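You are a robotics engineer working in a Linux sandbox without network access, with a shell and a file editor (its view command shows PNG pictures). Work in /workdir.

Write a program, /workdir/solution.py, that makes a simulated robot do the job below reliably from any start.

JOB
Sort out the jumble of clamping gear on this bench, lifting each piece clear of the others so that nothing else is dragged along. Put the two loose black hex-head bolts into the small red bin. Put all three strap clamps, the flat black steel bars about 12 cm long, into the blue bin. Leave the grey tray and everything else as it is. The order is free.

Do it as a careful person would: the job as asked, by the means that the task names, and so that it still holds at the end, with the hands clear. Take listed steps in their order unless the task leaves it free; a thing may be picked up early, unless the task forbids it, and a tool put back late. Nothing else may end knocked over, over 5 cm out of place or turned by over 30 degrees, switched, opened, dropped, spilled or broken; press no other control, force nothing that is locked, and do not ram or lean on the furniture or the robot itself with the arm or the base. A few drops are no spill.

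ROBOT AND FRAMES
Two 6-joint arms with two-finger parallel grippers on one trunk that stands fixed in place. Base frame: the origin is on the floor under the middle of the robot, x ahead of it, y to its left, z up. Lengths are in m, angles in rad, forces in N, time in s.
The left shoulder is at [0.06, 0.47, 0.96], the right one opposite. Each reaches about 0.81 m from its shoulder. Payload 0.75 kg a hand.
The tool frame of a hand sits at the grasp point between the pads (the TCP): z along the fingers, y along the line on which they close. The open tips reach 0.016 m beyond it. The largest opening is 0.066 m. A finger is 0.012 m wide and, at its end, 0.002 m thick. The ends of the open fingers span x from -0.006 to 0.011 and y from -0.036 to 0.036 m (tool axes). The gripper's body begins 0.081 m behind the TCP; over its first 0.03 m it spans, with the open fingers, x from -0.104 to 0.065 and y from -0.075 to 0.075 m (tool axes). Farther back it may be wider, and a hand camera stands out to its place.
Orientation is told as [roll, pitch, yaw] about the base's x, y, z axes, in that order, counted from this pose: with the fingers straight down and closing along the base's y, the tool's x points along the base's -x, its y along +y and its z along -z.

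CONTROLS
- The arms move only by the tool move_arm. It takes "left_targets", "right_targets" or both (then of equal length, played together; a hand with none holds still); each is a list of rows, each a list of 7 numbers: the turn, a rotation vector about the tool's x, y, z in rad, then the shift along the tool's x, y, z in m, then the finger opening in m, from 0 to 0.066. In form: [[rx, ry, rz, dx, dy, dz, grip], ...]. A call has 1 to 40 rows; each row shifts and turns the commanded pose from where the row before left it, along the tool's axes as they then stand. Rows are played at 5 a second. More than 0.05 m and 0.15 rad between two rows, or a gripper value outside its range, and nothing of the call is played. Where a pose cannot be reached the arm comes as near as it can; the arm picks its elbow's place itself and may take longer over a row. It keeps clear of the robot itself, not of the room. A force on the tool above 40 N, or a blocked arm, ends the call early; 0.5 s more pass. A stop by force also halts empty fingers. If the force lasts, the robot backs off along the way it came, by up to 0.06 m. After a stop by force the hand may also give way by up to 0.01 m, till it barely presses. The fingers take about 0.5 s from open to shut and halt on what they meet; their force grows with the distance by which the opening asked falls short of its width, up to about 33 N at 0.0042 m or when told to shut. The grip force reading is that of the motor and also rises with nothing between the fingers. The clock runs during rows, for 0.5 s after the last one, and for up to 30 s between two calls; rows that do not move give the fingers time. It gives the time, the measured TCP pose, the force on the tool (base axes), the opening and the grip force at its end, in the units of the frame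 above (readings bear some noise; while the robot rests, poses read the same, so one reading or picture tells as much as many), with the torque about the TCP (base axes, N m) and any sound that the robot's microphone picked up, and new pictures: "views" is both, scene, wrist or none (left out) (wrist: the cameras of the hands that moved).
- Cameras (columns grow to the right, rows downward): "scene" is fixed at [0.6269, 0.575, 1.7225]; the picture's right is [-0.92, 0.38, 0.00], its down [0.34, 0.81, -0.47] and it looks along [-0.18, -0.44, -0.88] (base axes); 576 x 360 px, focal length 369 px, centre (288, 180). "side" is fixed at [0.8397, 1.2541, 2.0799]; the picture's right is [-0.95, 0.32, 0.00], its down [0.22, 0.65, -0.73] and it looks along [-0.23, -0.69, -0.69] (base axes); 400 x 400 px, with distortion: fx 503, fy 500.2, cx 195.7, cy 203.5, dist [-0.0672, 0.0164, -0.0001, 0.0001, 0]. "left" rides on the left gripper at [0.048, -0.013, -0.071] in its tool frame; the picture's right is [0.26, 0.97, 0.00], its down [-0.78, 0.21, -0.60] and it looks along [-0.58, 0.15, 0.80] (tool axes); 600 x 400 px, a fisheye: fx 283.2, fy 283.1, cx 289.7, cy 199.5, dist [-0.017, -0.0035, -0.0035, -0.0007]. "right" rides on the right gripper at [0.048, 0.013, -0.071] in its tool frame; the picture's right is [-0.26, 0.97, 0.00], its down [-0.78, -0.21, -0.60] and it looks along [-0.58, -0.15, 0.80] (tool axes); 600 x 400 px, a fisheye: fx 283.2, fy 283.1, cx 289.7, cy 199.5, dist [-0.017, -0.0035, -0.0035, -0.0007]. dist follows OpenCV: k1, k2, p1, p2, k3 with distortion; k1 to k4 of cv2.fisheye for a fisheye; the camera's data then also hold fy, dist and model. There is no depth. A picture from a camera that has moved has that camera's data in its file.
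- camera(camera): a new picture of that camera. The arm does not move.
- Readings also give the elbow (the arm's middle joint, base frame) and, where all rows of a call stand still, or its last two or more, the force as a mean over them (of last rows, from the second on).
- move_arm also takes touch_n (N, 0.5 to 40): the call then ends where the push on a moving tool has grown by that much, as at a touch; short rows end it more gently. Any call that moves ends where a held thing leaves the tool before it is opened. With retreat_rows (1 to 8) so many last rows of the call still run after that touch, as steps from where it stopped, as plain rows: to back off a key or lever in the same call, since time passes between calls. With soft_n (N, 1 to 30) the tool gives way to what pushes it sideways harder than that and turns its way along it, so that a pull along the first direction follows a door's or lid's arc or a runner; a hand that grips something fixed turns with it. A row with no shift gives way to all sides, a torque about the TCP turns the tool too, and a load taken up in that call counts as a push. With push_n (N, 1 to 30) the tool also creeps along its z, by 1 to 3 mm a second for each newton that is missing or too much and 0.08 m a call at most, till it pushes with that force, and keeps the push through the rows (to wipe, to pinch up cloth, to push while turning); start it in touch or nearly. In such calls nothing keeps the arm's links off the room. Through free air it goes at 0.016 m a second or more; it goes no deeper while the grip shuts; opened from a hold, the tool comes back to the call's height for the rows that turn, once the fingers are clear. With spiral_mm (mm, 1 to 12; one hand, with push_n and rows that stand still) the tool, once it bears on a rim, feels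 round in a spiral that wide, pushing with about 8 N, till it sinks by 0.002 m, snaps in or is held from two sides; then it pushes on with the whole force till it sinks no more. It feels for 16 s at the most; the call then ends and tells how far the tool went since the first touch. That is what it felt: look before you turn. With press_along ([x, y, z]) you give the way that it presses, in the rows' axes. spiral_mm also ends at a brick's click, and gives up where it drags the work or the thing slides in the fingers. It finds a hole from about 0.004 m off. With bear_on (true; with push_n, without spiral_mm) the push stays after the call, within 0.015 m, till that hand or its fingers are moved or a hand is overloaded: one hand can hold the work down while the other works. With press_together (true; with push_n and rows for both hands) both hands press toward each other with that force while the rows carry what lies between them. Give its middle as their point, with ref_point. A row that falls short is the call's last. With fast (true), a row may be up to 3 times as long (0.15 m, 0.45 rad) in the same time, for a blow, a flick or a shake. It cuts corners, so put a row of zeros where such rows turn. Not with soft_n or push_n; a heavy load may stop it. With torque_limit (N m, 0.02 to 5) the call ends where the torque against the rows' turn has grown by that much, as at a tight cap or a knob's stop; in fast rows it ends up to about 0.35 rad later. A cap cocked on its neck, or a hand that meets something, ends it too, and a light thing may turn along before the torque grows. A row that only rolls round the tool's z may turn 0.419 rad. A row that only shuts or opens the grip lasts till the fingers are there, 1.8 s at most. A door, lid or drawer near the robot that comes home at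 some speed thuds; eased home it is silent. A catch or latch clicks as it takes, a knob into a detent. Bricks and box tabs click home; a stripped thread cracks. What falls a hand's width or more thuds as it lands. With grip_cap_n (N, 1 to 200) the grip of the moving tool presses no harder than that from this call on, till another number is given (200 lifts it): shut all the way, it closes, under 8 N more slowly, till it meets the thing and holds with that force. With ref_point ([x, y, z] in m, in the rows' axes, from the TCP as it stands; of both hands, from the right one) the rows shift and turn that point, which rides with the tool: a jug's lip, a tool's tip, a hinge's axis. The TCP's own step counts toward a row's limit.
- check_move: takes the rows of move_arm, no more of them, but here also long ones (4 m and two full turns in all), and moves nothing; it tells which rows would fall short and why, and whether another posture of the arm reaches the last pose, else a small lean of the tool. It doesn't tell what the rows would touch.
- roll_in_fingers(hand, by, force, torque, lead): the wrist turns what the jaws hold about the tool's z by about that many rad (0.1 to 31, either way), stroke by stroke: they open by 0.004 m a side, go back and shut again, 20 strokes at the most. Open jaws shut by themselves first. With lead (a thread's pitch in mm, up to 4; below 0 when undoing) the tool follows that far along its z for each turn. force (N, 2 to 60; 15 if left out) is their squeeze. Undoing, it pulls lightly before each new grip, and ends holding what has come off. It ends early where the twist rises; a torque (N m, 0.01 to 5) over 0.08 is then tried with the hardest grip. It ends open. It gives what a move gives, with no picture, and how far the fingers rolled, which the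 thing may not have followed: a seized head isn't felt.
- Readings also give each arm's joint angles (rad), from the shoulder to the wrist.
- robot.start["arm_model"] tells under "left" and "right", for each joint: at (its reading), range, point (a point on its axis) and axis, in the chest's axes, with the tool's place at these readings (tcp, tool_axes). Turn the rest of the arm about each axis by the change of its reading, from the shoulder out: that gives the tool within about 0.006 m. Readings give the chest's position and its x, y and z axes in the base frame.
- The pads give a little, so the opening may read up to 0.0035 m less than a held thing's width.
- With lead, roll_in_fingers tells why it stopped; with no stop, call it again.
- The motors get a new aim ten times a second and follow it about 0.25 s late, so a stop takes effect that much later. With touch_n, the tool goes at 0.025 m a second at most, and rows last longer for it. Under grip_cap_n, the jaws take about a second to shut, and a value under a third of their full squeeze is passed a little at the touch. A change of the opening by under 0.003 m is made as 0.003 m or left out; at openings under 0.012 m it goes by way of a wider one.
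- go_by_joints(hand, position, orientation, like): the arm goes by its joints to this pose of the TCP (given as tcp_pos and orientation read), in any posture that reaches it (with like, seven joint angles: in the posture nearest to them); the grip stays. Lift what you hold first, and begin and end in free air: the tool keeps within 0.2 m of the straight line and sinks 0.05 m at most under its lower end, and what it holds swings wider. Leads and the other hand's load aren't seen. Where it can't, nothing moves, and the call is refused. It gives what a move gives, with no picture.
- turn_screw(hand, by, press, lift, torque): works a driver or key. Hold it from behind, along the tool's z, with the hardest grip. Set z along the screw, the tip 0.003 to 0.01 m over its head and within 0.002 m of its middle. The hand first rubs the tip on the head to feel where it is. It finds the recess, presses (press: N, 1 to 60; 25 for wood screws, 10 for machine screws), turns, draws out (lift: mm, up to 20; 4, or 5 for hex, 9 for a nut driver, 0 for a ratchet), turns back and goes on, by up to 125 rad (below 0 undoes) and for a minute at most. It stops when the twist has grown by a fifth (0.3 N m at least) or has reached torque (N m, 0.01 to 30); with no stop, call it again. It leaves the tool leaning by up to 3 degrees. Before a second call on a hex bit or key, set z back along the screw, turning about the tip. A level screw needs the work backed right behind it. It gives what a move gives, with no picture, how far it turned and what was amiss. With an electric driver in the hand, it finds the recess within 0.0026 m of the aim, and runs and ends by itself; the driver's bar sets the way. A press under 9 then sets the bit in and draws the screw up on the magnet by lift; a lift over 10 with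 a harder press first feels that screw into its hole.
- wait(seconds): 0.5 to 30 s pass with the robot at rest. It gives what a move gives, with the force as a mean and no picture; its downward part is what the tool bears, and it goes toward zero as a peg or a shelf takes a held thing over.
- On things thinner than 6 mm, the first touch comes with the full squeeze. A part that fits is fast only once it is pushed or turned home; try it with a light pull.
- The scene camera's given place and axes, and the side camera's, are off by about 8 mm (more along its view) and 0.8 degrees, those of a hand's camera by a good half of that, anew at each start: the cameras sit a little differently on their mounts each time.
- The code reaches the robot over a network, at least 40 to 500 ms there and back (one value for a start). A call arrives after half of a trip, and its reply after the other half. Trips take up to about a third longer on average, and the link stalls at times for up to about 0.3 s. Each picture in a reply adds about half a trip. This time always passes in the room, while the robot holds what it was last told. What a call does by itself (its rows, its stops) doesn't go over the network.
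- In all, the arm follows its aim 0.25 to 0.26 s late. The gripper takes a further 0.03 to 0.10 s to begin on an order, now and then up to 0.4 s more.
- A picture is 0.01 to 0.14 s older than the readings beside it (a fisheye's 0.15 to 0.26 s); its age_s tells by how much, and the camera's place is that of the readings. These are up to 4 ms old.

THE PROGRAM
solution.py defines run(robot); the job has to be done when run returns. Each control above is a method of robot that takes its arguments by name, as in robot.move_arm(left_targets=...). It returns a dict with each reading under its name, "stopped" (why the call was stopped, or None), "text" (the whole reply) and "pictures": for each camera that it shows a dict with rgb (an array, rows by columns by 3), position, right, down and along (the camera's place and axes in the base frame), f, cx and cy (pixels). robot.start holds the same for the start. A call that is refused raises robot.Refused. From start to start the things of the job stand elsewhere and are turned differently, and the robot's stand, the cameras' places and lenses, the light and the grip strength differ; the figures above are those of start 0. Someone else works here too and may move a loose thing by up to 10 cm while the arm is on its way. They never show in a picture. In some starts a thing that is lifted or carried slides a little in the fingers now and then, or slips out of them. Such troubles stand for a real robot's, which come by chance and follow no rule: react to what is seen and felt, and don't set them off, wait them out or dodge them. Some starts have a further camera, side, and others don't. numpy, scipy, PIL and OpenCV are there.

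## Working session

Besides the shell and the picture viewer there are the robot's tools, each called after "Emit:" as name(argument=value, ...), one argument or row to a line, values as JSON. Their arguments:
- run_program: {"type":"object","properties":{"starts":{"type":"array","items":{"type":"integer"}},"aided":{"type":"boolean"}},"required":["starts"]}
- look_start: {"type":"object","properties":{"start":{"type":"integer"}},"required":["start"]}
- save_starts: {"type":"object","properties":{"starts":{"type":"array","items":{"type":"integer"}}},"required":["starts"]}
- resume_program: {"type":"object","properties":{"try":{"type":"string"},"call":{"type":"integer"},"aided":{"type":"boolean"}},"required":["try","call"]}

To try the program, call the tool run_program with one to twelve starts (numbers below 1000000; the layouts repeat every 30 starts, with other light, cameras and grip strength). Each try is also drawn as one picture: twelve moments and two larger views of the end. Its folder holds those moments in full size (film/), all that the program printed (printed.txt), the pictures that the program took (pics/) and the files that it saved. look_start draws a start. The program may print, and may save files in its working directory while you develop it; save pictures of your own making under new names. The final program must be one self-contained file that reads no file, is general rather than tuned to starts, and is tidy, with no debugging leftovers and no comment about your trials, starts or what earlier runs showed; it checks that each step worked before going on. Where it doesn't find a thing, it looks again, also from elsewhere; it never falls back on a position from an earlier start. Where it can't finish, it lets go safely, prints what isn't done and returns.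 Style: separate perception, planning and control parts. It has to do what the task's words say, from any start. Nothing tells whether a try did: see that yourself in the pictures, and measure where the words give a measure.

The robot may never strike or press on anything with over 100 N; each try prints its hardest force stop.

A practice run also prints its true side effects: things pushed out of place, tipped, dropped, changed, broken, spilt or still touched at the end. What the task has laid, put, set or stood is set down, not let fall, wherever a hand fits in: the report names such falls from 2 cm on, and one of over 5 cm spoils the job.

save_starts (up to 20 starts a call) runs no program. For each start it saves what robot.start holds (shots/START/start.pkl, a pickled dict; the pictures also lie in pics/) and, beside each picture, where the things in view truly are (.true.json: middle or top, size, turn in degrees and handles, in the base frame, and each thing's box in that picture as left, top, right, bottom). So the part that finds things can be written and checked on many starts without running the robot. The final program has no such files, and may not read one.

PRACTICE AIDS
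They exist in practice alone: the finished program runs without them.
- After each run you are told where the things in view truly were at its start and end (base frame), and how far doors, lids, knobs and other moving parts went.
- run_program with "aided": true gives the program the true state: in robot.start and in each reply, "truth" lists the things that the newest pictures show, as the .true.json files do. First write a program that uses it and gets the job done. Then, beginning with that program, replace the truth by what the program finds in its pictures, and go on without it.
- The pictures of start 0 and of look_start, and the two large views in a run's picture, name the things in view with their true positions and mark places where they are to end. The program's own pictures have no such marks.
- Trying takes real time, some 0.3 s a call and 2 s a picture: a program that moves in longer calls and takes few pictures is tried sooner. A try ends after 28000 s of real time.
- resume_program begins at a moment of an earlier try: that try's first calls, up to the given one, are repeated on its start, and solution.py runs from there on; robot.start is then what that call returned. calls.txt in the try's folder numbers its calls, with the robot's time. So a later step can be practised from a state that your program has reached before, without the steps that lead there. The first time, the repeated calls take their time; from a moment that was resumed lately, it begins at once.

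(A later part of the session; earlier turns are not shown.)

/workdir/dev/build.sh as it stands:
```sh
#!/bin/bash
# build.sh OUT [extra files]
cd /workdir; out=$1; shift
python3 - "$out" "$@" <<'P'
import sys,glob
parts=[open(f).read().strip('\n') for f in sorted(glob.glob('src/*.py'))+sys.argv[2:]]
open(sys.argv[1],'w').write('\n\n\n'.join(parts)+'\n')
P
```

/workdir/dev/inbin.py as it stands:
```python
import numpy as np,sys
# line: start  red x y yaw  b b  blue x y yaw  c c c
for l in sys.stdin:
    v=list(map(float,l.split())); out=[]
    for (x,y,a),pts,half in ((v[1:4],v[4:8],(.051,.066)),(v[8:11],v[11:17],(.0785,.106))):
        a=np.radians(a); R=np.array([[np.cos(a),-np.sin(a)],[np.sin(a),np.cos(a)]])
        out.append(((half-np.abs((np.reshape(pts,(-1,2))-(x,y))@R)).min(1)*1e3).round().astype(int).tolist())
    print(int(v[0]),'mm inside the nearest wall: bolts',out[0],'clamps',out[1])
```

View /workdir/runs/053_start254/film.png

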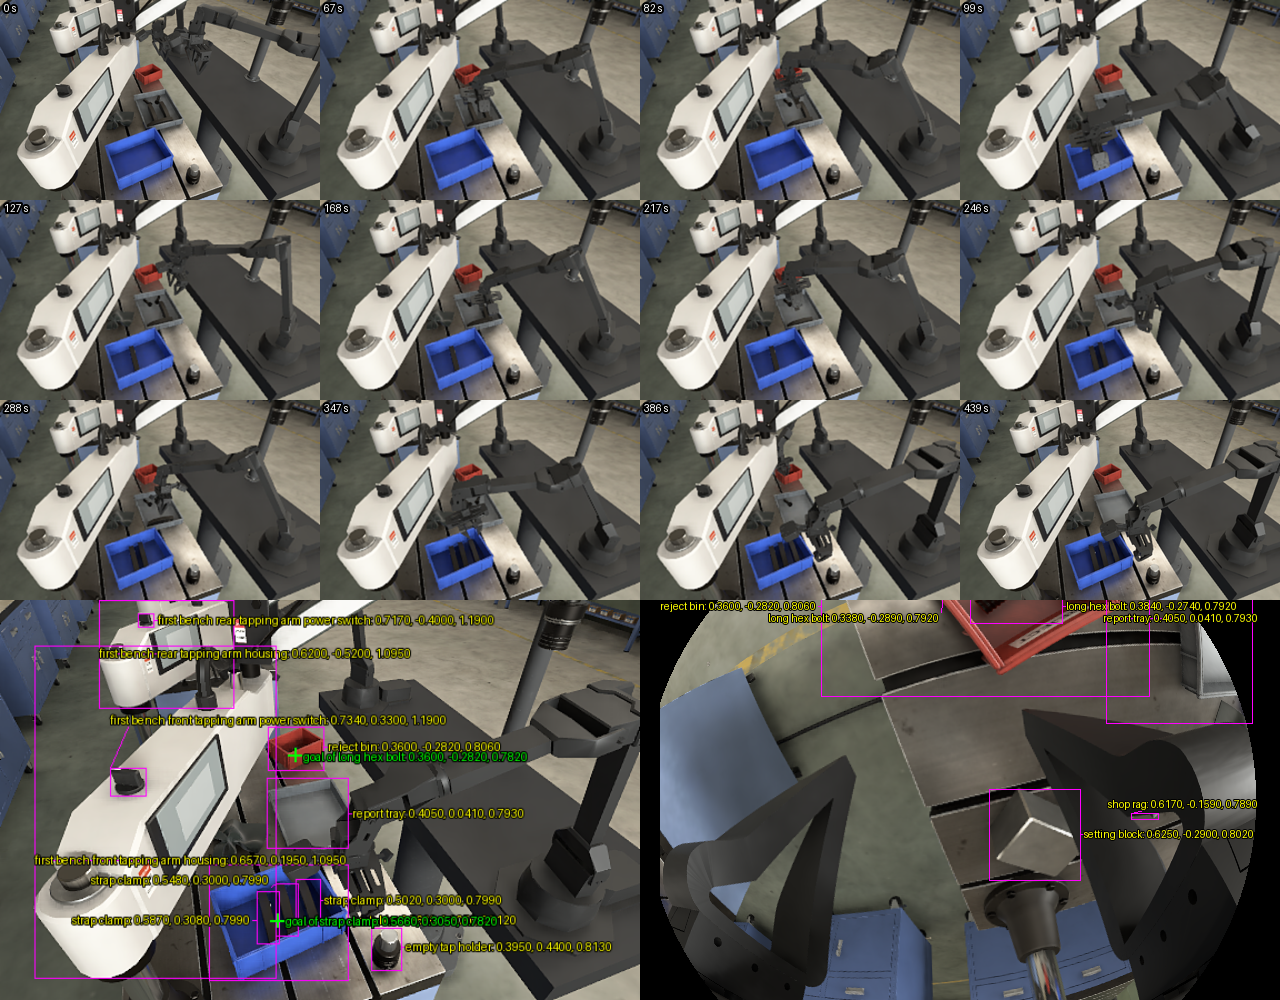

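Emit:
run_program(
  starts=[257,258,259,260,261,262],
)

```text
start 257: the program ran to its end; ended at 398 s after 136 calls; force stops 0; side effects: none; picture: runs/054_start257/film.png
truly, at the start (base frame, m): long hex bolt middle [0.375, -0.085, 0.791], turned -120.0 degrees; reject bin middle [0.423, -0.387, 0.806], turned -99.0 degrees; long hex bolt middle [0.438, -0.08, 0.791], turned -70.0 degrees; strap clamp middle [0.424, 0.097, 0.799], turned 180.0 degrees; parts bin middle [0.69, 0.198, 0.812], turned 47.0 degrees; strap clamp middle [0.375, 0.024, 0.799], turned -90.0 degrees; strap clamp middle [0.438, 0.024, 0.799], turned -90.0 degrees; first bench front tapping arm elbow middle [0.509, -0.105, 1.24], turned to -0.0 degrees (shut -64.0, open 236.0); first bench front tapping arm gas spring rod middle [0.454, -0.016, 1.283], turned to -0.0 degrees (shut -80.0, open 80.0); first bench front tapping arm lower bar middle [0.293, 0.0, 1.335], turned to -0.0 degrees (shut 9.0, open -56.0); report tray middle [0.405, -0.01, 0.793], turned -90.0 degrees; first bench front tapping arm housing middle [0.657, 0.145, 1.095], turned to 0.0 degrees (shut -110.0, open 110.0); empty tap holder middle [0.395, 0.39, 0.813], turned 180.0 degrees; first bench front tapping arm gas spring middle [0.363, 0.029, 1.385], slid to -0.0 (shut -0.12, open 0.12); first bench front tapping arm upper bar middle [0.297, -0.001, 1.431], turned to -0.0 degrees (shut -61.0, open 14.0); empty tap holder middle [-0.01, 0.149, 1.273], turned -180.0 degrees
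truly, at the end (base frame, m): long hex bolt middle [0.445, -0.382, 0.792], turned -96.0 degrees; reject bin middle [0.424, -0.386, 0.806], turned -98.0 degrees; long hex bolt middle [0.4, -0.382, 0.792], turned -97.0 degrees; strap clamp middle [0.699, 0.243, 0.799], turned 147.0 degrees; parts bin middle [0.689, 0.197, 0.812], turned 47.0 degrees; strap clamp middle [0.666, 0.216, 0.799], turned -32.0 degrees; strap clamp middle [0.646, 0.185, 0.799], turned -42.0 degrees; empty tap holder middle [0.395, 0.39, 0.813], turned 180.0 degrees; setting block middle [0.625, -0.34, 0.802], turned -132.0 degrees; first bench rear tapping arm housing middle [0.62, -0.57, 1.095], turned to 0.0 degrees (shut -110.0, open 110.0); shop rag middle [0.617, -0.209, 0.789], its own corners [[0.656, -0.14, 0.787], [0.57, -0.192, 0.777], [0.645, -0.28, 0.777], [0.561, -0.197, 0.777]], 40% lying open; first bench rear tapping arm power switch middle [0.718, -0.449, 1.19], turned to 0.0 degrees (shut 0.0, open 90.0); first bench front tapping arm housing middle [0.657, 0.145, 1.095], turned to -0.0 degrees (shut -110.0, open 110.0); adjustable wrench middle [0.737, -0.177, 0.784], turned -140.0 degrees; first bench right drawer middle [0.45, -0.216, 0.602], slid to 0.0 (shut 0.0, open 0.38); first bench front tapping arm power switch middle [0.733, 0.28, 1.19], turned to 0.0 degrees (shut 0.0, open 90.0)
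truly, parts that move: first bench front tapping arm elbow turns from -64 (shut) to 236 (open) degrees: -0 at the start, -0 to -0 on the way, -0 at the end; first bench front tapping arm gas spring rod turns from -80 (shut) to 80 (open) degrees: -0 at the start, -0 to -0 on the way, -0 at the end; first bench front tapping arm lower bar turns from 9 (shut) to -56 (open) degrees: -0 at the start, -0 to -0 on the way, -0 at the end; first bench front tapping arm housing turns from -110 (shut) to 110 (open) degrees: 0 at the start, 0 to 0 on the way, -0 at the end; first bench front tapping arm gas spring slides from -120 (shut) to 120 (open) mm: -0 at the start, -0 to -0 on the way, -0 at the end; first bench front tapping arm upper bar turns from -61 (shut) to 14 (open) degrees: -0 at the start, -0 to -0 on the way, -0 at the end; first bench rear tapping arm housing turns from -110 (shut) to 110 (open) degrees: 0 at the start, 0 to 0 on the way, 0 at the end; first bench rear tapping arm power switch turns from 0 (shut) to 90 (open) degrees: 0 at the start, 0 to 0 on the way, 0 at the end

start 258: the program ran to its end; ended at 404 s after 172 calls; force stops 13, the hardest at 40 N; side effects: none; picture: runs/054_start258/film.png
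truly, at the start (base frame, m): long hex bolt middle [0.475, -0.135, 0.791], turned -120.0 degrees; reject bin middle [0.506, -0.372, 0.806], turned 137.0 degrees; long hex bolt middle [0.538, -0.13, 0.791], turned -70.0 degrees; strap clamp middle [0.524, 0.047, 0.799], turned 180.0 degrees; parts bin middle [0.704, 0.229, 0.812], turned 138.0 degrees; strap clamp middle [0.475, -0.026, 0.799], turned -90.0 degrees; strap clamp middle [0.538, -0.026, 0.799], turned -90.0 degrees; report tray middle [0.505, -0.06, 0.793], turned -90.0 degrees; first bench front tapping arm lower bar middle [0.393, -0.05, 1.335], turned to -0.0 degrees (shut 9.0, open -56.0); empty tap holder middle [0.09, 0.099, 1.273], turned -180.0 degrees; first bench front tapping arm gas spring rod middle [0.554, -0.066, 1.283], turned to -0.0 degrees (shut -80.0, open 80.0); first bench front tapping arm elbow middle [0.609, -0.155, 1.24], turned to -0.0 degrees (shut -64.0, open 236.0); empty tap holder middle [0.495, 0.34, 0.813], turned 180.0 degrees; first bench front tapping arm chuck middle [0.09, 0.099, 1.31], turned to -0.0 degrees (shut 0.0, open 360.0); first bench front tapping arm gas spring middle [0.463, -0.021, 1.385], slid to -0.0 (shut -0.12, open 0.12); first bench front tapping arm upper bar middle [0.397, -0.051, 1.431], turned to -0.0 degrees (shut -61.0, open 14.0)
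truly, at the end (base frame, m): long hex bolt middle [0.524, -0.359, 0.792], turned -55.0 degrees; reject bin middle [0.503, -0.376, 0.806], turned 135.0 degrees; long hex bolt middle [0.485, -0.389, 0.792], turned -60.0 degrees; strap clamp middle [0.734, 0.233, 0.799], turned 131.0 degrees; parts bin middle [0.72, 0.222, 0.812], turned 132.0 degrees; strap clamp middle [0.712, 0.205, 0.799], turned -48.0 degrees; strap clamp middle [0.677, 0.177, 0.799], turned -57.0 degrees; empty tap holder middle [0.495, 0.34, 0.813], turned 180.0 degrees; setting block middle [0.725, -0.39, 0.802], turned -132.0 degrees; shop rag middle [0.717, -0.259, 0.789], its own corners [[0.756, -0.19, 0.787], [0.67, -0.242, 0.777], [0.745, -0.33, 0.777], [0.661, -0.247, 0.777]], 40% lying open; first bench rear tapping arm housing middle [0.72, -0.62, 1.095], turned to 0.0 degrees (shut -110.0, open 110.0); first bench right drawer middle [0.55, -0.266, 0.602], slid to 0.0 (shut 0.0, open 0.38); report tray middle [0.505, -0.059, 0.793], turned -90.0 degrees; first bench front tapping arm elbow middle [0.609, -0.155, 1.24], turned to -0.0 degrees (shut -64.0, open 236.0); first bench left drawer middle [0.55, 0.166, 0.602], slid to 0.0 (shut 0.0, open 0.38); adjustable wrench middle [0.837, -0.227, 0.784], turned -140.0 degrees
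truly, parts that move: first bench front tapping arm lower bar turns from 9 (shut) to -56 (open) degrees: -0 at the start, -0 to -0 on the way, -0 at the end; first bench front tapping arm gas spring rod turns from -80 (shut) to 80 (open) degrees: -0 at the start, -0 to -0 on the way, -0 at the end; first bench front tapping arm elbow turns from -64 (shut) to 236 (open) degrees: -0 at the start, -0 to -0 on the way, -0 at the end; first bench front tapping arm chuck turns from 0 (shut) to 360 (open) degrees: -0 at the start, -0 to -0 on the way, -0 at the end; first bench front tapping arm gas spring slides from -120 (shut) to 120 (open) mm: -0 at the start, -0 to -0 on the way, -0 at the end; first bench front tapping arm upper bar turns from -61 (shut) to 14 (open) degrees: -0 at the start, -0 to -0 on the way, -0 at the end; first bench rear tapping arm housing turns from -110 (shut) to 110 (open) degrees: 0 at the start, 0 to 0 on the way, 0 at the end; first bench right drawer slides from 0 (shut) to 380 (open) mm: 0 at the start, 0 to 0 on the way, 0 at the end
ForceStop: stopped in row 2 (left hand): the force on the tool passed its limit at 40 N (the readings are from after the stop); the commanded pose is now the measured one

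start 259: the program ran to its end; ended at 391 s after 134 calls; force stops 0; side effects: none; picture: runs/054_start259/film.png
truly, at the start (base frame, m): long hex bolt middle [0.425, -0.085, 0.791], turned -120.0 degrees; reject bin middle [0.39, -0.237, 0.806], turned 170.0 degrees; long hex bolt middle [0.488, -0.08, 0.791], turned -70.0 degrees; strap clamp middle [0.474, 0.097, 0.799], turned 180.0 degrees; parts bin middle [0.681, 0.21, 0.812], turned 166.0 degrees; strap clamp middle [0.425, 0.024, 0.799], turned -90.0 degrees; strap clamp middle [0.488, 0.024, 0.799], turned -90.0 degrees; report tray middle [0.455, -0.01, 0.793], turned -90.0 degrees; first bench front tapping arm elbow middle [0.559, -0.105, 1.24], turned to -0.0 degrees (shut -64.0, open 236.0); first bench front tapping arm gas spring rod middle [0.504, -0.016, 1.283], turned to -0.0 degrees (shut -80.0, open 80.0); first bench front tapping arm lower bar middle [0.343, 0.0, 1.335], turned to -0.0 degrees (shut 9.0, open -56.0); empty tap holder middle [0.445, 0.39, 0.813], turned 180.0 degrees; empty tap holder middle [0.04, 0.149, 1.273], turned -180.0 degrees; first bench front tapping arm gas spring middle [0.413, 0.029, 1.385], slid to -0.0 (shut -0.12, open 0.12); first bench front tapping arm housing middle [0.707, 0.145, 1.095], turned to 0.0 degrees (shut -110.0, open 110.0); first bench front tapping arm chuck middle [0.04, 0.149, 1.31], turned to -0.0 degrees (shut 0.0, open 360.0)
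truly, at the end (base frame, m): long hex bolt middle [0.397, -0.215, 0.792], turned -12.0 degrees; reject bin middle [0.389, -0.24, 0.806], turned 169.0 degrees; long hex bolt middle [0.384, -0.264, 0.792], turned -31.0 degrees; strap clamp middle [0.701, 0.273, 0.799], turned 168.0 degrees; parts bin middle [0.681, 0.211, 0.812], turned 166.0 degrees; strap clamp middle [0.694, 0.221, 0.799], turned -33.0 degrees; strap clamp middle [0.686, 0.186, 0.799], turned -34.0 degrees; empty tap holder middle [0.445, 0.39, 0.813], turned 180.0 degrees; setting block middle [0.675, -0.34, 0.802], turned -132.0 degrees; first bench rear tapping arm housing middle [0.67, -0.57, 1.095], turned to 0.0 degrees (shut -110.0, open 110.0); shop rag middle [0.667, -0.209, 0.789], its own corners [[0.706, -0.14, 0.787], [0.62, -0.192, 0.777], [0.695, -0.28, 0.777], [0.611, -0.197, 0.777]], 40% lying open; first bench right drawer middle [0.5, -0.216, 0.602], slid to 0.0 (shut 0.0, open 0.38); first bench front tapping arm housing middle [0.707, 0.145, 1.095], turned to 0.0 degrees (shut -110.0, open 110.0); first bench left drawer middle [0.5, 0.216, 0.602], slid to 0.0 (shut 0.0, open 0.38); first bench rear tapping arm power switch middle [0.768, -0.449, 1.19], turned to 0.0 degrees (shut 0.0, open 90.0); adjustable wrench middle [0.787, -0.177, 0.784], turned -140.0 degrees
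truly, parts that move: first bench front tapping arm elbow turns from -64 (shut) to 236 (open) degrees: -0 at the start, -0 to -0 on the way, -0 at the end; first bench front tapping arm gas spring rod turns from -80 (shut) to 80 (open) degrees: -0 at the start, -0 to -0 on the way, -0 at the end; first bench front tapping arm lower bar turns from 9 (shut) to -56 (open) degrees: -0 at the start, -0 to -0 on the way, -0 at the end; first bench front tapping arm gas spring slides from -120 (shut) to 120 (open) mm: -0 at the start, -0 to -0 on the way, -0 at the end; first bench front tapping arm housing turns from -110 (shut) to 110 (open) degrees: 0 at the start, 0 to 0 on the way, 0 at the end; first bench front tapping arm chuck turns from 0 (shut) to 360 (open) degrees: -0 at the start, -0 to -0 on the way, -0 at the end; first bench rear tapping arm housing turns from -110 (shut) to 110 (open) degrees: 0 at the start, 0 to 0 on the way, 0 at the end; first bench left drawer slides from 0 (shut) to 380 (open) mm: 0 at the start, 0 to 0 on the way, 0 at the end

start 260: the program ran to its end; ended at 311 s after 132 calls; force stops 0; side effects: none; picture: runs/054_start260/film.png
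truly, at the start (base frame, m): long hex bolt middle [0.425, -0.085, 0.791], turned -120.0 degrees; reject bin middle [0.417, -0.258, 0.806], turned 19.0 degrees; long hex bolt middle [0.488, -0.08, 0.791], turned -70.0 degrees; strap clamp middle [0.474, 0.097, 0.799], turned 180.0 degrees; parts bin middle [0.588, 0.293, 0.812], turned -3.0 degrees; strap clamp middle [0.425, 0.024, 0.799], turned -90.0 degrees; strap clamp middle [0.488, 0.024, 0.799], turned -90.0 degrees; first bench front tapping arm lower bar middle [0.343, 0.0, 1.335], turned to -0.0 degrees (shut 9.0, open -56.0); report tray middle [0.455, -0.01, 0.793], turned -90.0 degrees; first bench front tapping arm elbow middle [0.559, -0.105, 1.24], turned to -0.0 degrees (shut -64.0, open 236.0); empty tap holder middle [0.04, 0.149, 1.273], turned -180.0 degrees; first bench front tapping arm gas spring rod middle [0.504, -0.016, 1.283], turned to -0.0 degrees (shut -80.0, open 80.0); first bench front tapping arm chuck middle [0.04, 0.149, 1.31], turned to -0.0 degrees (shut 0.0, open 360.0); first bench front tapping arm gas spring middle [0.413, 0.029, 1.385], slid to -0.0 (shut -0.12, open 0.12); empty tap holder middle [0.445, 0.39, 0.813], turned 180.0 degrees; first bench front tapping arm upper bar middle [0.347, -0.001, 1.431], turned to -0.0 degrees (shut -61.0, open 14.0)
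truly, at the end (base frame, m): long hex bolt middle [0.424, -0.275, 0.791], turned -161.0 degrees; reject bin middle [0.417, -0.258, 0.806], turned 19.0 degrees; long hex bolt middle [0.412, -0.24, 0.791], turned 11.0 degrees; strap clamp middle [0.549, 0.294, 0.799], turned -84.0 degrees; parts bin middle [0.588, 0.293, 0.812], turned -3.0 degrees; strap clamp middle [0.636, 0.323, 0.799], turned -92.0 degrees; strap clamp middle [0.589, 0.258, 0.799], turned -93.0 degrees; empty tap holder middle [0.445, 0.39, 0.813], turned 180.0 degrees; setting block middle [0.675, -0.34, 0.802], turned -132.0 degrees; first bench rear tapping arm housing middle [0.67, -0.57, 1.095], turned to 0.0 degrees (shut -110.0, open 110.0); shop rag middle [0.667, -0.209, 0.789], its own corners [[0.706, -0.14, 0.787], [0.62, -0.192, 0.777], [0.695, -0.28, 0.777], [0.611, -0.197, 0.777]], 40% lying open; first bench front tapping arm housing middle [0.707, 0.145, 1.095], turned to 0.0 degrees (shut -110.0, open 110.0); first bench left drawer middle [0.5, 0.216, 0.602], slid to 0.0 (shut 0.0, open 0.38); first bench rear tapping arm power switch middle [0.768, -0.449, 1.19], turned to 0.0 degrees (shut 0.0, open 90.0); adjustable wrench middle [0.787, -0.177, 0.784], turned -140.0 degrees; first bench front tapping arm power switch middle [0.783, 0.28, 1.19], turned to 0.0 degrees (shut 0.0, open 90.0)
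truly, parts that move: first bench front tapping arm lower bar turns from 9 (shut) to -56 (open) degrees: -0 at the start, -0 to -0 on the way, -0 at the end; first bench front tapping arm elbow turns from -64 (shut) to 236 (open) degrees: -0 at the start, -0 to -0 on the way, -0 at the end; first bench front tapping arm gas spring rod turns from -80 (shut) to 80 (open) degrees: -0 at the start, -0 to -0 on the way, -0 at the end; first bench front tapping arm chuck turns from 0 (shut) to 360 (open) degrees: -0 at the start, -0 to -0 on the way, -0 at the end; first bench front tapping arm gas spring slides from -120 (shut) to 120 (open) mm: -0 at the start, -0 to -0 on the way, -0 at the end; first bench front tapping arm upper bar turns from -61 (shut) to 14 (open) degrees: -0 at the start, -0 to -0 on the way, -0 at the end; first bench rear tapping arm housing turns from -110 (shut) to 110 (open) degrees: 0 at the start, 0 to 0 on the way, 0 at the end; first bench front tapping arm housing turns from -110 (shut) to 110 (open) degrees: 0 at the start, 0 to 0 on the way, 0 at the end

start 261: the program ran to its end; ended at 336 s after 142 calls; force stops 2, the hardest at 40 N; side effects: none; picture: runs/054_start261/film.png
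truly, at the start (base frame, m): long hex bolt middle [0.425, -0.085, 0.791], turned -120.0 degrees; reject bin middle [0.399, -0.297, 0.806], turned -148.0 degrees; long hex bolt middle [0.488, -0.08, 0.791], turned -70.0 degrees; strap clamp middle [0.474, 0.097, 0.799], turned 180.0 degrees; parts bin middle [0.597, 0.337, 0.812], turned 87.0 degrees; strap clamp middle [0.425, 0.024, 0.799], turned -90.0 degrees; strap clamp middle [0.488, 0.024, 0.799], turned -90.0 degrees; report tray middle [0.455, -0.01, 0.793], turned -90.0 degrees; first bench front tapping arm lower bar middle [0.343, 0.0, 1.335], turned to -0.0 degrees (shut 9.0, open -56.0); first bench front tapping arm elbow middle [0.559, -0.105, 1.24], turned to -0.0 degrees (shut -64.0, open 236.0); first bench front tapping arm gas spring rod middle [0.504, -0.016, 1.283], turned to -0.0 degrees (shut -80.0, open 80.0); empty tap holder middle [0.04, 0.149, 1.273], turned -180.0 degrees; first bench front tapping arm gas spring middle [0.413, 0.029, 1.385], slid to -0.0 (shut -0.12, open 0.12); first bench front tapping arm chuck middle [0.04, 0.149, 1.31], turned to -0.0 degrees (shut 0.0, open 360.0); first bench front tapping arm upper bar middle [0.347, -0.001, 1.431], turned to -0.0 degrees (shut -61.0, open 14.0); empty tap holder middle [0.445, 0.39, 0.813], turned 180.0 degrees
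truly, at the end (base frame, m): long hex bolt middle [0.408, -0.313, 0.792], turned -149.0 degrees; reject bin middle [0.399, -0.297, 0.806], turned -148.0 degrees; long hex bolt middle [0.382, -0.271, 0.79], turned 13.0 degrees; strap clamp middle [0.664, 0.332, 0.799], turned -113.0 degrees; parts bin middle [0.597, 0.337, 0.812], turned 87.0 degrees; strap clamp middle [0.537, 0.337, 0.799], turned -105.0 degrees; strap clamp middle [0.582, 0.341, 0.799], turned -104.0 degrees; empty tap holder middle [0.445, 0.39, 0.813], turned 180.0 degrees; setting block middle [0.675, -0.34, 0.802], turned -132.0 degrees; first bench rear tapping arm housing middle [0.67, -0.57, 1.095], turned to 0.0 degrees (shut -110.0, open 110.0); shop rag middle [0.667, -0.209, 0.789], its own corners [[0.706, -0.14, 0.787], [0.62, -0.192, 0.777], [0.695, -0.28, 0.777], [0.611, -0.197, 0.777]], 40% lying open; first bench front tapping arm housing middle [0.707, 0.145, 1.095], turned to 0.0 degrees (shut -110.0, open 110.0); first bench rear tapping arm power switch middle [0.768, -0.449, 1.19], turned to 0.0 degrees (shut 0.0, open 90.0); adjustable wrench middle [0.787, -0.177, 0.784], turned -140.0 degrees; first bench front tapping arm power switch middle [0.783, 0.28, 1.19], turned to 0.0 degrees (shut 0.0, open 90.0); report tray middle [0.456, -0.009, 0.793], turned -90.0 degrees
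truly, parts that move: first bench front tapping arm lower bar turns from 9 (shut) to -56 (open) degrees: -0 at the start, -0 to -0 on the way, -0 at the end; first bench front tapping arm elbow turns from -64 (shut) to 236 (open) degrees: -0 at the start, -0 to -0 on the way, -0 at the end; first bench front tapping arm gas spring rod turns from -80 (shut) to 80 (open) degrees: -0 at the start, -0 to -0 on the way, -0 at the end; first bench front tapping arm gas spring slides from -120 (shut) to 120 (open) mm: -0 at the start, -0 to -0 on the way, -0 at the end; first bench front tapping arm chuck turns from 0 (shut) to 360 (open) degrees: -0 at the start, -0 to -0 on the way, -0 at the end; first bench front tapping arm upper bar turns from -61 (shut) to 14 (open) degrees: -0 at the start, -0 to -0 on the way, -0 at the end; first bench rear tapping arm housing turns from -110 (shut) to 110 (open) degrees: 0 at the start, 0 to 0 on the way, 0 at the end; first bench front tapping arm housing turns from -110 (shut) to 110 (open) degrees: 0 at the start, 0 to 0 on the way, 0 at the end

start 262: the program ran to its end; ended at 370 s after 144 calls; force stops 0; side effects: none; picture: runs/054_start262/film.png
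truly, at the start (base frame, m): long hex bolt middle [0.375, -0.035, 0.791], turned -120.0 degrees; reject bin middle [0.369, -0.274, 0.806], turned -133.0 degrees; long hex bolt middle [0.438, -0.03, 0.791], turned -70.0 degrees; strap clamp middle [0.424, 0.147, 0.799], turned 180.0 degrees; parts bin middle [0.601, 0.325, 0.812], turned -32.0 degrees; strap clamp middle [0.375, 0.074, 0.799], turned -90.0 degrees; strap clamp middle [0.438, 0.074, 0.799], turned -90.0 degrees; first bench front tapping arm elbow middle [0.509, -0.055, 1.24], turned to -0.0 degrees (shut -64.0, open 236.0); first bench front tapping arm lower bar middle [0.293, 0.05, 1.335], turned to -0.0 degrees (shut 9.0, open -56.0); first bench front tapping arm gas spring rod middle [0.454, 0.034, 1.283], turned to -0.0 degrees (shut -80.0, open 80.0); first bench front tapping arm housing middle [0.657, 0.195, 1.095], turned to 0.0 degrees (shut -110.0, open 110.0); first bench front tapping arm gas spring middle [0.363, 0.079, 1.385], slid to -0.0 (shut -0.12, open 0.12); empty tap holder middle [0.395, 0.44, 0.813], turned 180.0 degrees; report tray middle [0.405, 0.04, 0.793], turned -90.0 degrees; first bench front tapping arm upper bar middle [0.297, 0.049, 1.431], turned to -0.0 degrees (shut -61.0, open 14.0); empty tap holder middle [-0.01, 0.199, 1.273], turned 180.0 degrees
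truly, at the end (base frame, m): long hex bolt middle [0.39, -0.287, 0.792], turned -134.0 degrees; reject bin middle [0.369, -0.274, 0.806], turned -133.0 degrees; long hex bolt middle [0.352, -0.255, 0.792], turned -110.0 degrees; strap clamp middle [0.591, 0.306, 0.799], turned -42.0 degrees; parts bin middle [0.601, 0.325, 0.812], turned -32.0 degrees; strap clamp middle [0.57, 0.269, 0.799], turned -53.0 degrees; strap clamp middle [0.614, 0.339, 0.799], turned -32.0 degrees; empty tap holder middle [0.395, 0.44, 0.813], turned 180.0 degrees; setting block middle [0.625, -0.29, 0.802], turned -132.0 degrees; first bench rear tapping arm housing middle [0.62, -0.52, 1.095], turned to 0.0 degrees (shut -110.0, open 110.0); shop rag middle [0.617, -0.159, 0.789], its own corners [[0.656, -0.09, 0.787], [0.57, -0.143, 0.777], [0.645, -0.231, 0.777], [0.561, -0.148, 0.777]], 40% lying open; first bench front tapping arm housing middle [0.657, 0.195, 1.095], turned to 0.0 degrees (shut -110.0, open 110.0); first bench left drawer middle [0.45, 0.266, 0.602], slid to 0.0 (shut 0.0, open 0.38); first bench rear tapping arm power switch middle [0.717, -0.4, 1.19], turned to 0.0 degrees (shut 0.0, open 90.0); first bench front tapping arm power switch middle [0.734, 0.33, 1.19], turned to 0.0 degrees (shut 0.0, open 90.0); first bench right drawer middle [0.45, -0.166, 0.602], slid to 0.0 (shut 0.0, open 0.38)
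truly, parts that move: first bench front tapping arm elbow turns from -64 (shut) to 236 (open) degrees: -0 at the start, -0 to -0 on the way, -0 at the end; first bench front tapping arm lower bar turns from 9 (shut) to -56 (open) degrees: -0 at the start, -0 to -0 on the way, -0 at the end; first bench front tapping arm gas spring rod turns from -80 (shut) to 80 (open) degrees: -0 at the start, -0 to -0 on the way, -0 at the end; first bench front tapping arm housing turns from -110 (shut) to 110 (open) degrees: 0 at the start, 0 to 0 on the way, 0 at the end; first bench front tapping arm gas spring slides from -120 (shut) to 120 (open) mm: -0 at the start, -0 to -0 on the way, -0 at the end; first bench front tapping arm upper bar turns from -61 (shut) to 14 (open) degrees: -0 at the start, -0 to -0 on the way, -0 at the end; first bench rear tapping arm housing turns from -110 (shut) to 110 (open) degrees: 0 at the start, 0 to 0 on the way, 0 at the end; first bench left drawer slides from 0 (shut) to 380 (open) mm: 0 at the start, 0 to 0 on the way, 0 at the end
Setback: the bolt slipped out
```

```bash
cd /workdir && python3 dev/inbin.py <<'E'
257 0.424 -0.386 -98 0.445 -0.382 0.4 -0.382 0.689 0.197 47 0.699 0.243 0.666 0.216 0.646 0.185
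258 0.503 -0.376 135 0.524 -0.359 0.485 -0.389 0.72 0.222 132 0.734 0.233 0.712 0.205 0.677 0.177
259 0.389 -0.24 169 0.397 -0.215 0.384 -0.264 0.681 0.211 166 0.701 0.273 0.694 0.221 0.686 0.186
260 0.417 -0.258 19 0.424 -0.275 0.412 -0.24 0.588 0.293 -3 0.549 0.294 0.636 0.323 0.589 0.258
261 0.399 -0.297 -148 0.408 -0.313 0.382 -0.271 0.597 0.337 87 0.664 0.332 0.537 0.337 0.582 0.341
262 0.369 -0.274 -133 0.39 -0.287 0.352 -0.255 0.601 0.325 -32 0.591 0.306 0.57 0.269 0.614 0.339
E
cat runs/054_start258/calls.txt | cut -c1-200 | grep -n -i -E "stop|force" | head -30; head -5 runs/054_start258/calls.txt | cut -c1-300
```

```text
257 mm inside the nearest wall: bolts [44, 42] clamps [38, 76, 40]
258 mm inside the nearest wall: bolts [39, 44] clamps [77, 71, 44]
259 mm inside the nearest wall: bolts [40, 41] clamps [41, 68, 68]
260 mm inside the nearest wall: bolts [48, 47] clamps [40, 32, 71]
261 mm inside the nearest wall: bolts [48, 35] clamps [39, 46, 75]
262 mm inside the nearest wall: bolts [42, 41] clamps [77, 42, 75]
1 23.8 s move_arm
2 26.4 s move_arm
3 26.4 s camera
4 31.3 s move_arm
5 31.3 s camera
```

View /workdir/runs/054_start258/film.png

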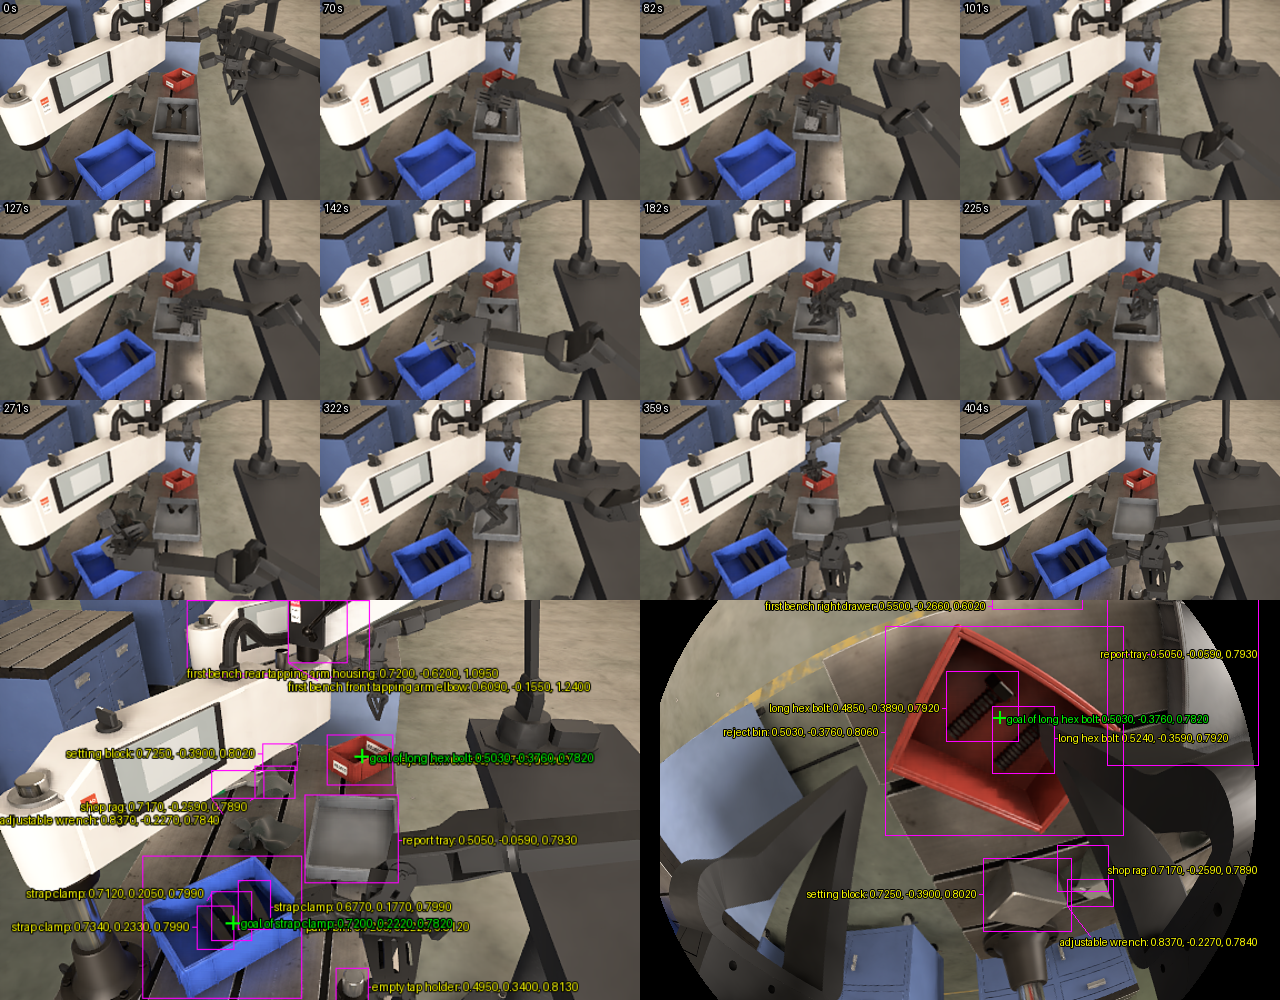

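```bash
cd /workdir && export OMP_NUM_THREADS=1 && dev/build.sh solution.py dev/logw.py && dev/build.sh dev/sol.py; cat src/70_control.py src/60_arm.py
```

```text
# --------------------------------------------------------------------------------------
# Control
# --------------------------------------------------------------------------------------

BRISK, GENTLE = 0.03, 0.007  # the tool's way in one row
JOINT_PACE = np.array([0.045, 0.035, 0.06, 0.1, 0.1, 0.12])
JOINT_STIFFNESS = np.array([np.inf, 265.0, 227.0, 78.0, 37.0, 10.0])
JOINT_FRICTION = np.array([0.0025, 0.01, 0.008, 0.004, 0.005, 0.004])  # as the lag that it causes
FOLLOW_RATE = 0.6  # the share of the way to its aim that a joint covers in one row
CLAMP_WEIGHT = 6.4
MOST_ROWS = 40
MOST_RESUMPTIONS = 3


class Setback(Exception):
    """A step did not work."""


class ForceStop(Setback):
    """A move was ended by the force on the tool."""


class Hand:
    """Moves one soft arm along paths of joint angles, aiming ahead by what it will lag."""

    def __init__(self, robot, side):
        self.robot, self.side = robot, side
        self.arm, self.motors = ArmModel(robot.start, side), ArmModel(robot.start, side)
        self.opening, self.load = FULL_OPENING, None
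        self.take_readings(robot.start)
        self.aim_at_reading()

    @property
    def pose(self):
        return nudged(self.reading, self.arm.offset)

    @property
    def is_empty(self):
        return self.width < 0.008

    def take_readings(self, reply):
        axes = Rotation.from_euler("xyz", reply[self.side + "_orientation"]).as_matrix()
        self.reading = make_pose(reply[self.side + "_tcp_pos"], axes @ FINGERS_DOWN)
        self.joints = self.motors.joints(self.reading)
        self.width = reply[self.side + "_gripper_width"]

    def aim_at_reading(self):
        self.aim, self.heading, self.bias = self.joints, np.zeros(6), np.zeros(6)

    def picture(self):
        return self.robot.camera(camera=self.side)["pictures"][self.side]

    def lag(self, joints):
        """How far the joints come to rest from their aim, by the way in which each last moved."""
        poses = self.motors.tool_pose(joints + np.vstack([np.zeros(6), 1e-3 * np.eye(6)]))
        falling, rising = -JOINT_FRICTION, JOINT_FRICTION.copy()
        palm = carry(poses[0], -0.1 * UP[None])[0]
        rising[UPPER] = 0.06 * np.linalg.norm((palm - self.motors.shoulder)[:2])
        lag = (falling * (1 + self.heading) + rising * (1 - self.heading)) / 2 + self.bias
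        if self.load and self.load.shape.heavy:
            levers = (poses[1:, 2, 3] - poses[0, 2, 3]) / 1e-3
            lag -= 0.6 * CLAMP_WEIGHT * levers / JOINT_STIFFNESS
        return lag

    def paced(self, path, pace):
        """The postures to pass, one a row."""
        path = dense([self.joints, *path])
        ways = np.linalg.norm(np.diff(self.motors.tool_pose(path)[:, :3, 3], axis=0), axis=1)
        spans = np.maximum((np.abs(np.diff(path, axis=0)) / JOINT_PACE).max(1), ways / pace)
        times = np.r_[0, np.cumsum(spans)]
        ticks = np.linspace(0, times[-1], int(times[-1]) + 2)
        return self.arm.stepped(np.stack([np.interp(ticks, times, angles) for angles in path.T], 1))

    def follow(self, path, pace=BRISK, may_touch=False):
        """Moves along the path and tells by how much the tool misses its end.

        Friction alone can stop a stretched arm by force; it then goes on from where it has got to.
        """
        for resumptions_left in range(MOST_RESUMPTIONS, -1, -1):
            postures = self.paced(path, pace)
            try:
                self.play(self.rows_along(postures))
                break
            except ForceStop:
                if not resumptions_left or self.joints[ELBOW] > STRETCHED:
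                    raise
                passed = np.linalg.norm((postures[:-1] - self.joints) / JOINT_PACE, axis=1).argmin()
                path = postures[passed + 1:]
        if not may_touch:
            gain = 0.5 * min(self.joints[ELBOW] / STRETCHED, 1) ** 2
            errors = np.clip(self.joints - postures[-1], -0.02, 0.02)
            self.bias = np.clip(self.bias + gain * errors, -0.05, 0.05)
        return self.reading[:3, 3] - self.motors.tool_pose(postures[-1])[:3, 3]

    def rows_along(self, postures):
        """The rows that lead through the postures; heading is the way each joint last moved."""
        trailing, rows = self.joints, []
        for before, joints in zip(postures, [*postures[1:], postures[-1]]):
            motion, step = FOLLOW_RATE * (joints - trailing), np.abs(joints - before)
            trailing = trailing + motion
            self.heading = np.clip(self.heading + motion / 8e-4, -1, 1)
            for resting, moving in ((UPPER, ELBOW), (ELBOW, UPPER)):
                if joints[ELBOW] < STRETCHED + 0.1 and step[resting] < 0.03 * step[moving] > 3e-4:
                    self.heading[resting] = 0.3 * self.heading[moving]
                    trailing[resting] = joints[resting]
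            aim = joints - self.lag(joints)
            aim[ELBOW] = max(aim[ELBOW], 0.22)
            rows += self.rows_to(aim)
        return rows

    def rows_to(self, aim):
        shift, angle = gap_between(*self.motors.tool_pose(np.array([self.aim, aim])))
        count = int(max(shift / 0.04, angle / 0.14)) + 1
        poses, self.aim = self.motors.tool_pose(np.linspace(self.aim, aim, count + 1)), aim
        steps = inverse(poses[:-1]) @ poses[1:]
        return [np.r_[turn_vector(step[:3, :3]), step[:3, 3]] for step in steps]

    def grip(self, opening):
        self.opening = min(opening, FULL_OPENING)
        self.play(np.zeros((3, 6)))

    def play(self, rows):
        """Sends rows to the robot, and checks that they were played and the load is still held."""
        rows = [[*map(float, row), float(self.opening)] for row in rows]
        for first in range(0, len(rows), MOST_ROWS):
            reply = self.robot.move_arm(**{self.side + "_targets": rows[first:first + MOST_ROWS]})
            self.take_readings(reply)
            trouble = reply["stopped"] or ("out of reach" in reply["text"] and "out of reach")
            if trouble:
                self.aim_at_reading()
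            if self.load and self.is_empty:
                raise Setback(f"the {self.load.piece.name} slipped out")
            if trouble:
                raise (ForceStop if "force" in trouble else Setback)(trouble)
# --------------------------------------------------------------------------------------
# Planning: what an arm reaches
# --------------------------------------------------------------------------------------

SWIVEL, UPPER, ELBOW = range(3)
STRETCHED = 0.8  # elbow bend under which the joints' friction reads as a large force
EASY_ELBOW = 0.55  # a load is carried with that much bend, where the hand can make up for it
FOREARM_POINTS = box((-0.02, 0.02), (-0.033, 0.033), np.linspace(0.06, 0.26, 9))
ELBOW_POINTS = np.array([(x - 0.05, y, 0.02) for x, y in ring(0.062, 16)])


class ArmModel:
    """Joints in order: swivel, upper arm, elbow, forearm roll, wrist bend, tool roll.

    Upper arm and elbow lower the tool as they grow. offset is the twist that leads from
    the tool's pose by the joints to its true pose.
    """

    def __init__(self, start, side):
        model = start["arm_model"][side]
        shoulder, elbow, wrist = np.array(model["point"])[[1, 3, 5]]
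        self.shoulder, self.offset = shoulder + start["chest position"], np.zeros(6)
        self.upper, self.fore, self.hand = (
            np.linalg.norm(v) for v in (elbow - shoulder, wrist - elbow, model["tcp"] - wrist))
        ahead = np.cross(model["axis"][1], UP)
        crank = np.arctan2((elbow - shoulder) @ ahead, (elbow - shoulder) @ UP) - model["at"][1]
        self.limits = np.delete(np.array(model["range"]), 2, axis=0)
        self.limits[UPPER] = 0.2, self.limits[UPPER, 1] + crank  # chucks hang behind the shoulders
        self.limits[ELBOW] = 0.27, self.limits[ELBOW, 1] - crank  # a straight elbow locks
        self.limits[4, 0] = 0.2  # a straight wrist would make both rolls swing

    def joints(self, poses):
        """The joint angles for tool poses, with the elbow up. Out of reach, it is straight."""
        poses = nudged(poses, -self.offset)
        wrist = poses[..., :3, 3] - self.hand * poses[..., :3, 2] - self.shoulder
        x, y, z = np.moveaxis(wrist, -1, 0)
        excess = (wrist ** 2).sum(-1) - self.upper ** 2 - self.fore ** 2
        elbow = angle_of(excess / (2 * self.upper * self.fore))
        upper = (np.arctan2(np.hypot(x, y), z)
                 - np.arctan2(self.fore * np.sin(elbow), self.upper + self.fore * np.cos(elbow)))
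        return self.with_wrist(np.arctan2(y, x), upper, elbow, poses[..., :3, :3])

    @staticmethod
    def with_wrist(swivel, upper, elbow, axes):
        """The three given joint angles, followed by the three that give the tool these axes."""
        r = about(1, -upper - elbow) @ about(2, -swivel) @ axes
        return np.stack([swivel, upper, elbow, np.arctan2(r[..., 1, 2], r[..., 0, 2]),
                         angle_of(r[..., 2, 2]), np.arctan2(r[..., 2, 1], -r[..., 2, 0])], -1)

    @staticmethod
    def tool_axes(joints):
        swivel, upper, elbow, roll, bend, twist = np.moveaxis(joints, -1, 0)
        return (about(2, swivel) @ about(1, upper + elbow)
                @ about(2, roll) @ about(1, bend) @ about(2, twist))

    def wrist_place(self, swivel, upper, elbow):
        """Where the wrist is, seen from the shoulder."""
        links = self.upper * about(1, upper) + self.fore * about(1, upper + elbow)
        return (about(2, swivel) @ links)[..., 2]

    def tool_pose(self, joints):
        axes = self.tool_axes(joints)
        wrist = self.shoulder + self.wrist_place(*np.moveaxis(joints, -1, 0)[:3])
        return nudged(make_pose(wrist + self.hand * axes[..., 2], axes), self.offset)

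    def swept(self, joints, points):
        """Where points of the tool's frame, the forearm and the elbow are in some postures."""
        swivel, upper, elbow = np.moveaxis(joints, -1, 0)[:3]
        upper_arm, forearm = about(2, swivel) @ about(1, np.array([upper, upper + elbow]))
        place = self.shoulder + self.upper * upper_arm[..., 2]
        return np.concatenate([carry(self.tool_pose(joints), points),
                               carry(make_pose(place, forearm), FOREARM_POINTS),
                               carry(make_pose(place, upper_arm), ELBOW_POINTS)], -2)

    def leeway(self, joints):
        """The angle that is left to the nearest end of a joint's range."""
        return np.minimum(joints - self.limits[:, 0], self.limits[:, 1] - joints).min(-1)

    def strain(self, joints):
        """A cost for postures near the ends of the arm's reach; infinite beyond them."""
        leeway = self.leeway(joints)
        stretch = np.maximum((STRETCHED + 0.05, 0.5) - joints[..., ELBOW, None], 0) ** 2 @ (3, 70)
        return np.where(leeway > 0, np.maximum(1 - leeway / 0.2, 0) ** 2 + stretch, np.inf)

    def hand_in_plane(self, joints):
        """From the wrist to the tool in the arm's plane, as a complex number: up, and outward."""
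        axes = about(2, -joints[..., SWIVEL]) @ self.tool_axes(joints)
        return self.hand * (axes[..., 2, 2] + 1j * axes[..., 0, 2])

    def leaning(self, joints, upper, elbow, lean):
        """A posture with another upper arm and elbow, and the hand turned in the arm's plane."""
        swivel = joints[..., SWIVEL]
        axes = about(2, swivel) @ about(1, lean) @ about(2, -swivel) @ self.tool_axes(joints)
        return self.with_wrist(swivel, upper, elbow, axes)

    def with_upper_arm(self, joints, least):
        """The same tool position with the upper arm's angle kept above least; the hand leans."""
        upper, elbow, hand = joints[..., UPPER], joints[..., ELBOW], self.hand_in_plane(joints)
        held = np.maximum(upper, least)
        span = (self.upper * (np.exp(1j * upper) - np.exp(1j * held))
                + self.fore * np.exp(1j * (upper + elbow)) + hand)
        cosine = (self.fore ** 2 + abs(span) ** 2 - abs(hand) ** 2) / (2 * self.fore * abs(span))
        slope = np.angle(span) % (2 * np.pi) - angle_of(cosine)
        lean = np.angle((span - self.fore * np.exp(1j * slope)) / hand)
        leaning = self.leaning(joints, held, slope - held, lean)
        return np.where((held > upper)[..., None], leaning, joints)

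    def with_elbow(self, joints, least):
        """The same tool position with the elbow's bend kept above least; the hand swings aside."""
        swivel, upper, elbow = np.moveaxis(joints, -1, 0)[:3]
        bent, axes = np.maximum(elbow, least), self.tool_axes(joints)
        tool = self.wrist_place(swivel, upper, elbow) + self.hand * axes[..., 2]
        x, y, z = np.moveaxis(tool, -1, 0)
        reach, _, height = np.moveaxis(self.wrist_place(0.0, upper, bent), -1, 0)
        cosine = ((reach ** 2 + x ** 2 + y ** 2 + (z - height) ** 2 - self.hand ** 2)
                  / (2 * reach * np.hypot(x, y)))
        bearing = np.arctan2(y, x)
        swivel = bearing + np.copysign(angle_of(cosine), swivel - bearing)
        swing = np.cross(axes[..., 2], unit(tool - self.wrist_place(swivel, upper, bent)))
        swing = unit(swing) * np.arcsin(np.linalg.norm(swing, axis=-1, keepdims=True).clip(0, 1))
        return self.with_wrist(swivel, upper, bent, turn(swing) @ axes)

    def raised(self, joints, heights):
        """The tool lifted by the elbow. Where that would come too straight, the hand leans out."""
        upper, elbow, hand = joints[..., UPPER], joints[..., ELBOW], self.hand_in_plane(joints)
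        wanted = np.cos(upper + elbow) + heights / self.fore
        slope = np.maximum(angle_of(wanted), upper + np.minimum(elbow, EASY_ELBOW))
        rest = (wanted - np.cos(slope)) * self.fore
        lean = angle_of((hand.real + rest) / abs(hand)) - np.angle(hand) % (2 * np.pi)
        return self.leaning(joints, upper, slope - upper, lean * (rest > 1e-6))

    def stepped(self, path):
        """A path on which a stretched arm moves its upper arm and elbow in turn, rising first.

        Moved against each other there, their friction would add up to a stop on force.
        """
        steps = np.diff(path, axis=0)
        opposed = ((steps[:, UPPER] * steps[:, ELBOW] < -1e-6)
                   & (np.minimum(path[1:, ELBOW], path[:-1, ELBOW]) < STRETCHED))
        parts, first = [path[:1]], 0
        while first < len(steps):
            last = first + 1
            while (opposed[first] and last < len(steps) and opposed[last]
                   and abs(path[last + 1, ELBOW] - path[first, ELBOW]) < 0.17):
                last += 1
            if opposed[first]:
                middle = (path[first] + path[last]) / 2
                top = np.minimum(path[first], path[last])
                axes = self.tool_axes(middle)
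                parts.append([self.with_wrist(middle[SWIVEL], top[UPPER], top[ELBOW], axes)])
            parts.append(path[last:last + 1])
            first = last
        return np.concatenate(parts)
```

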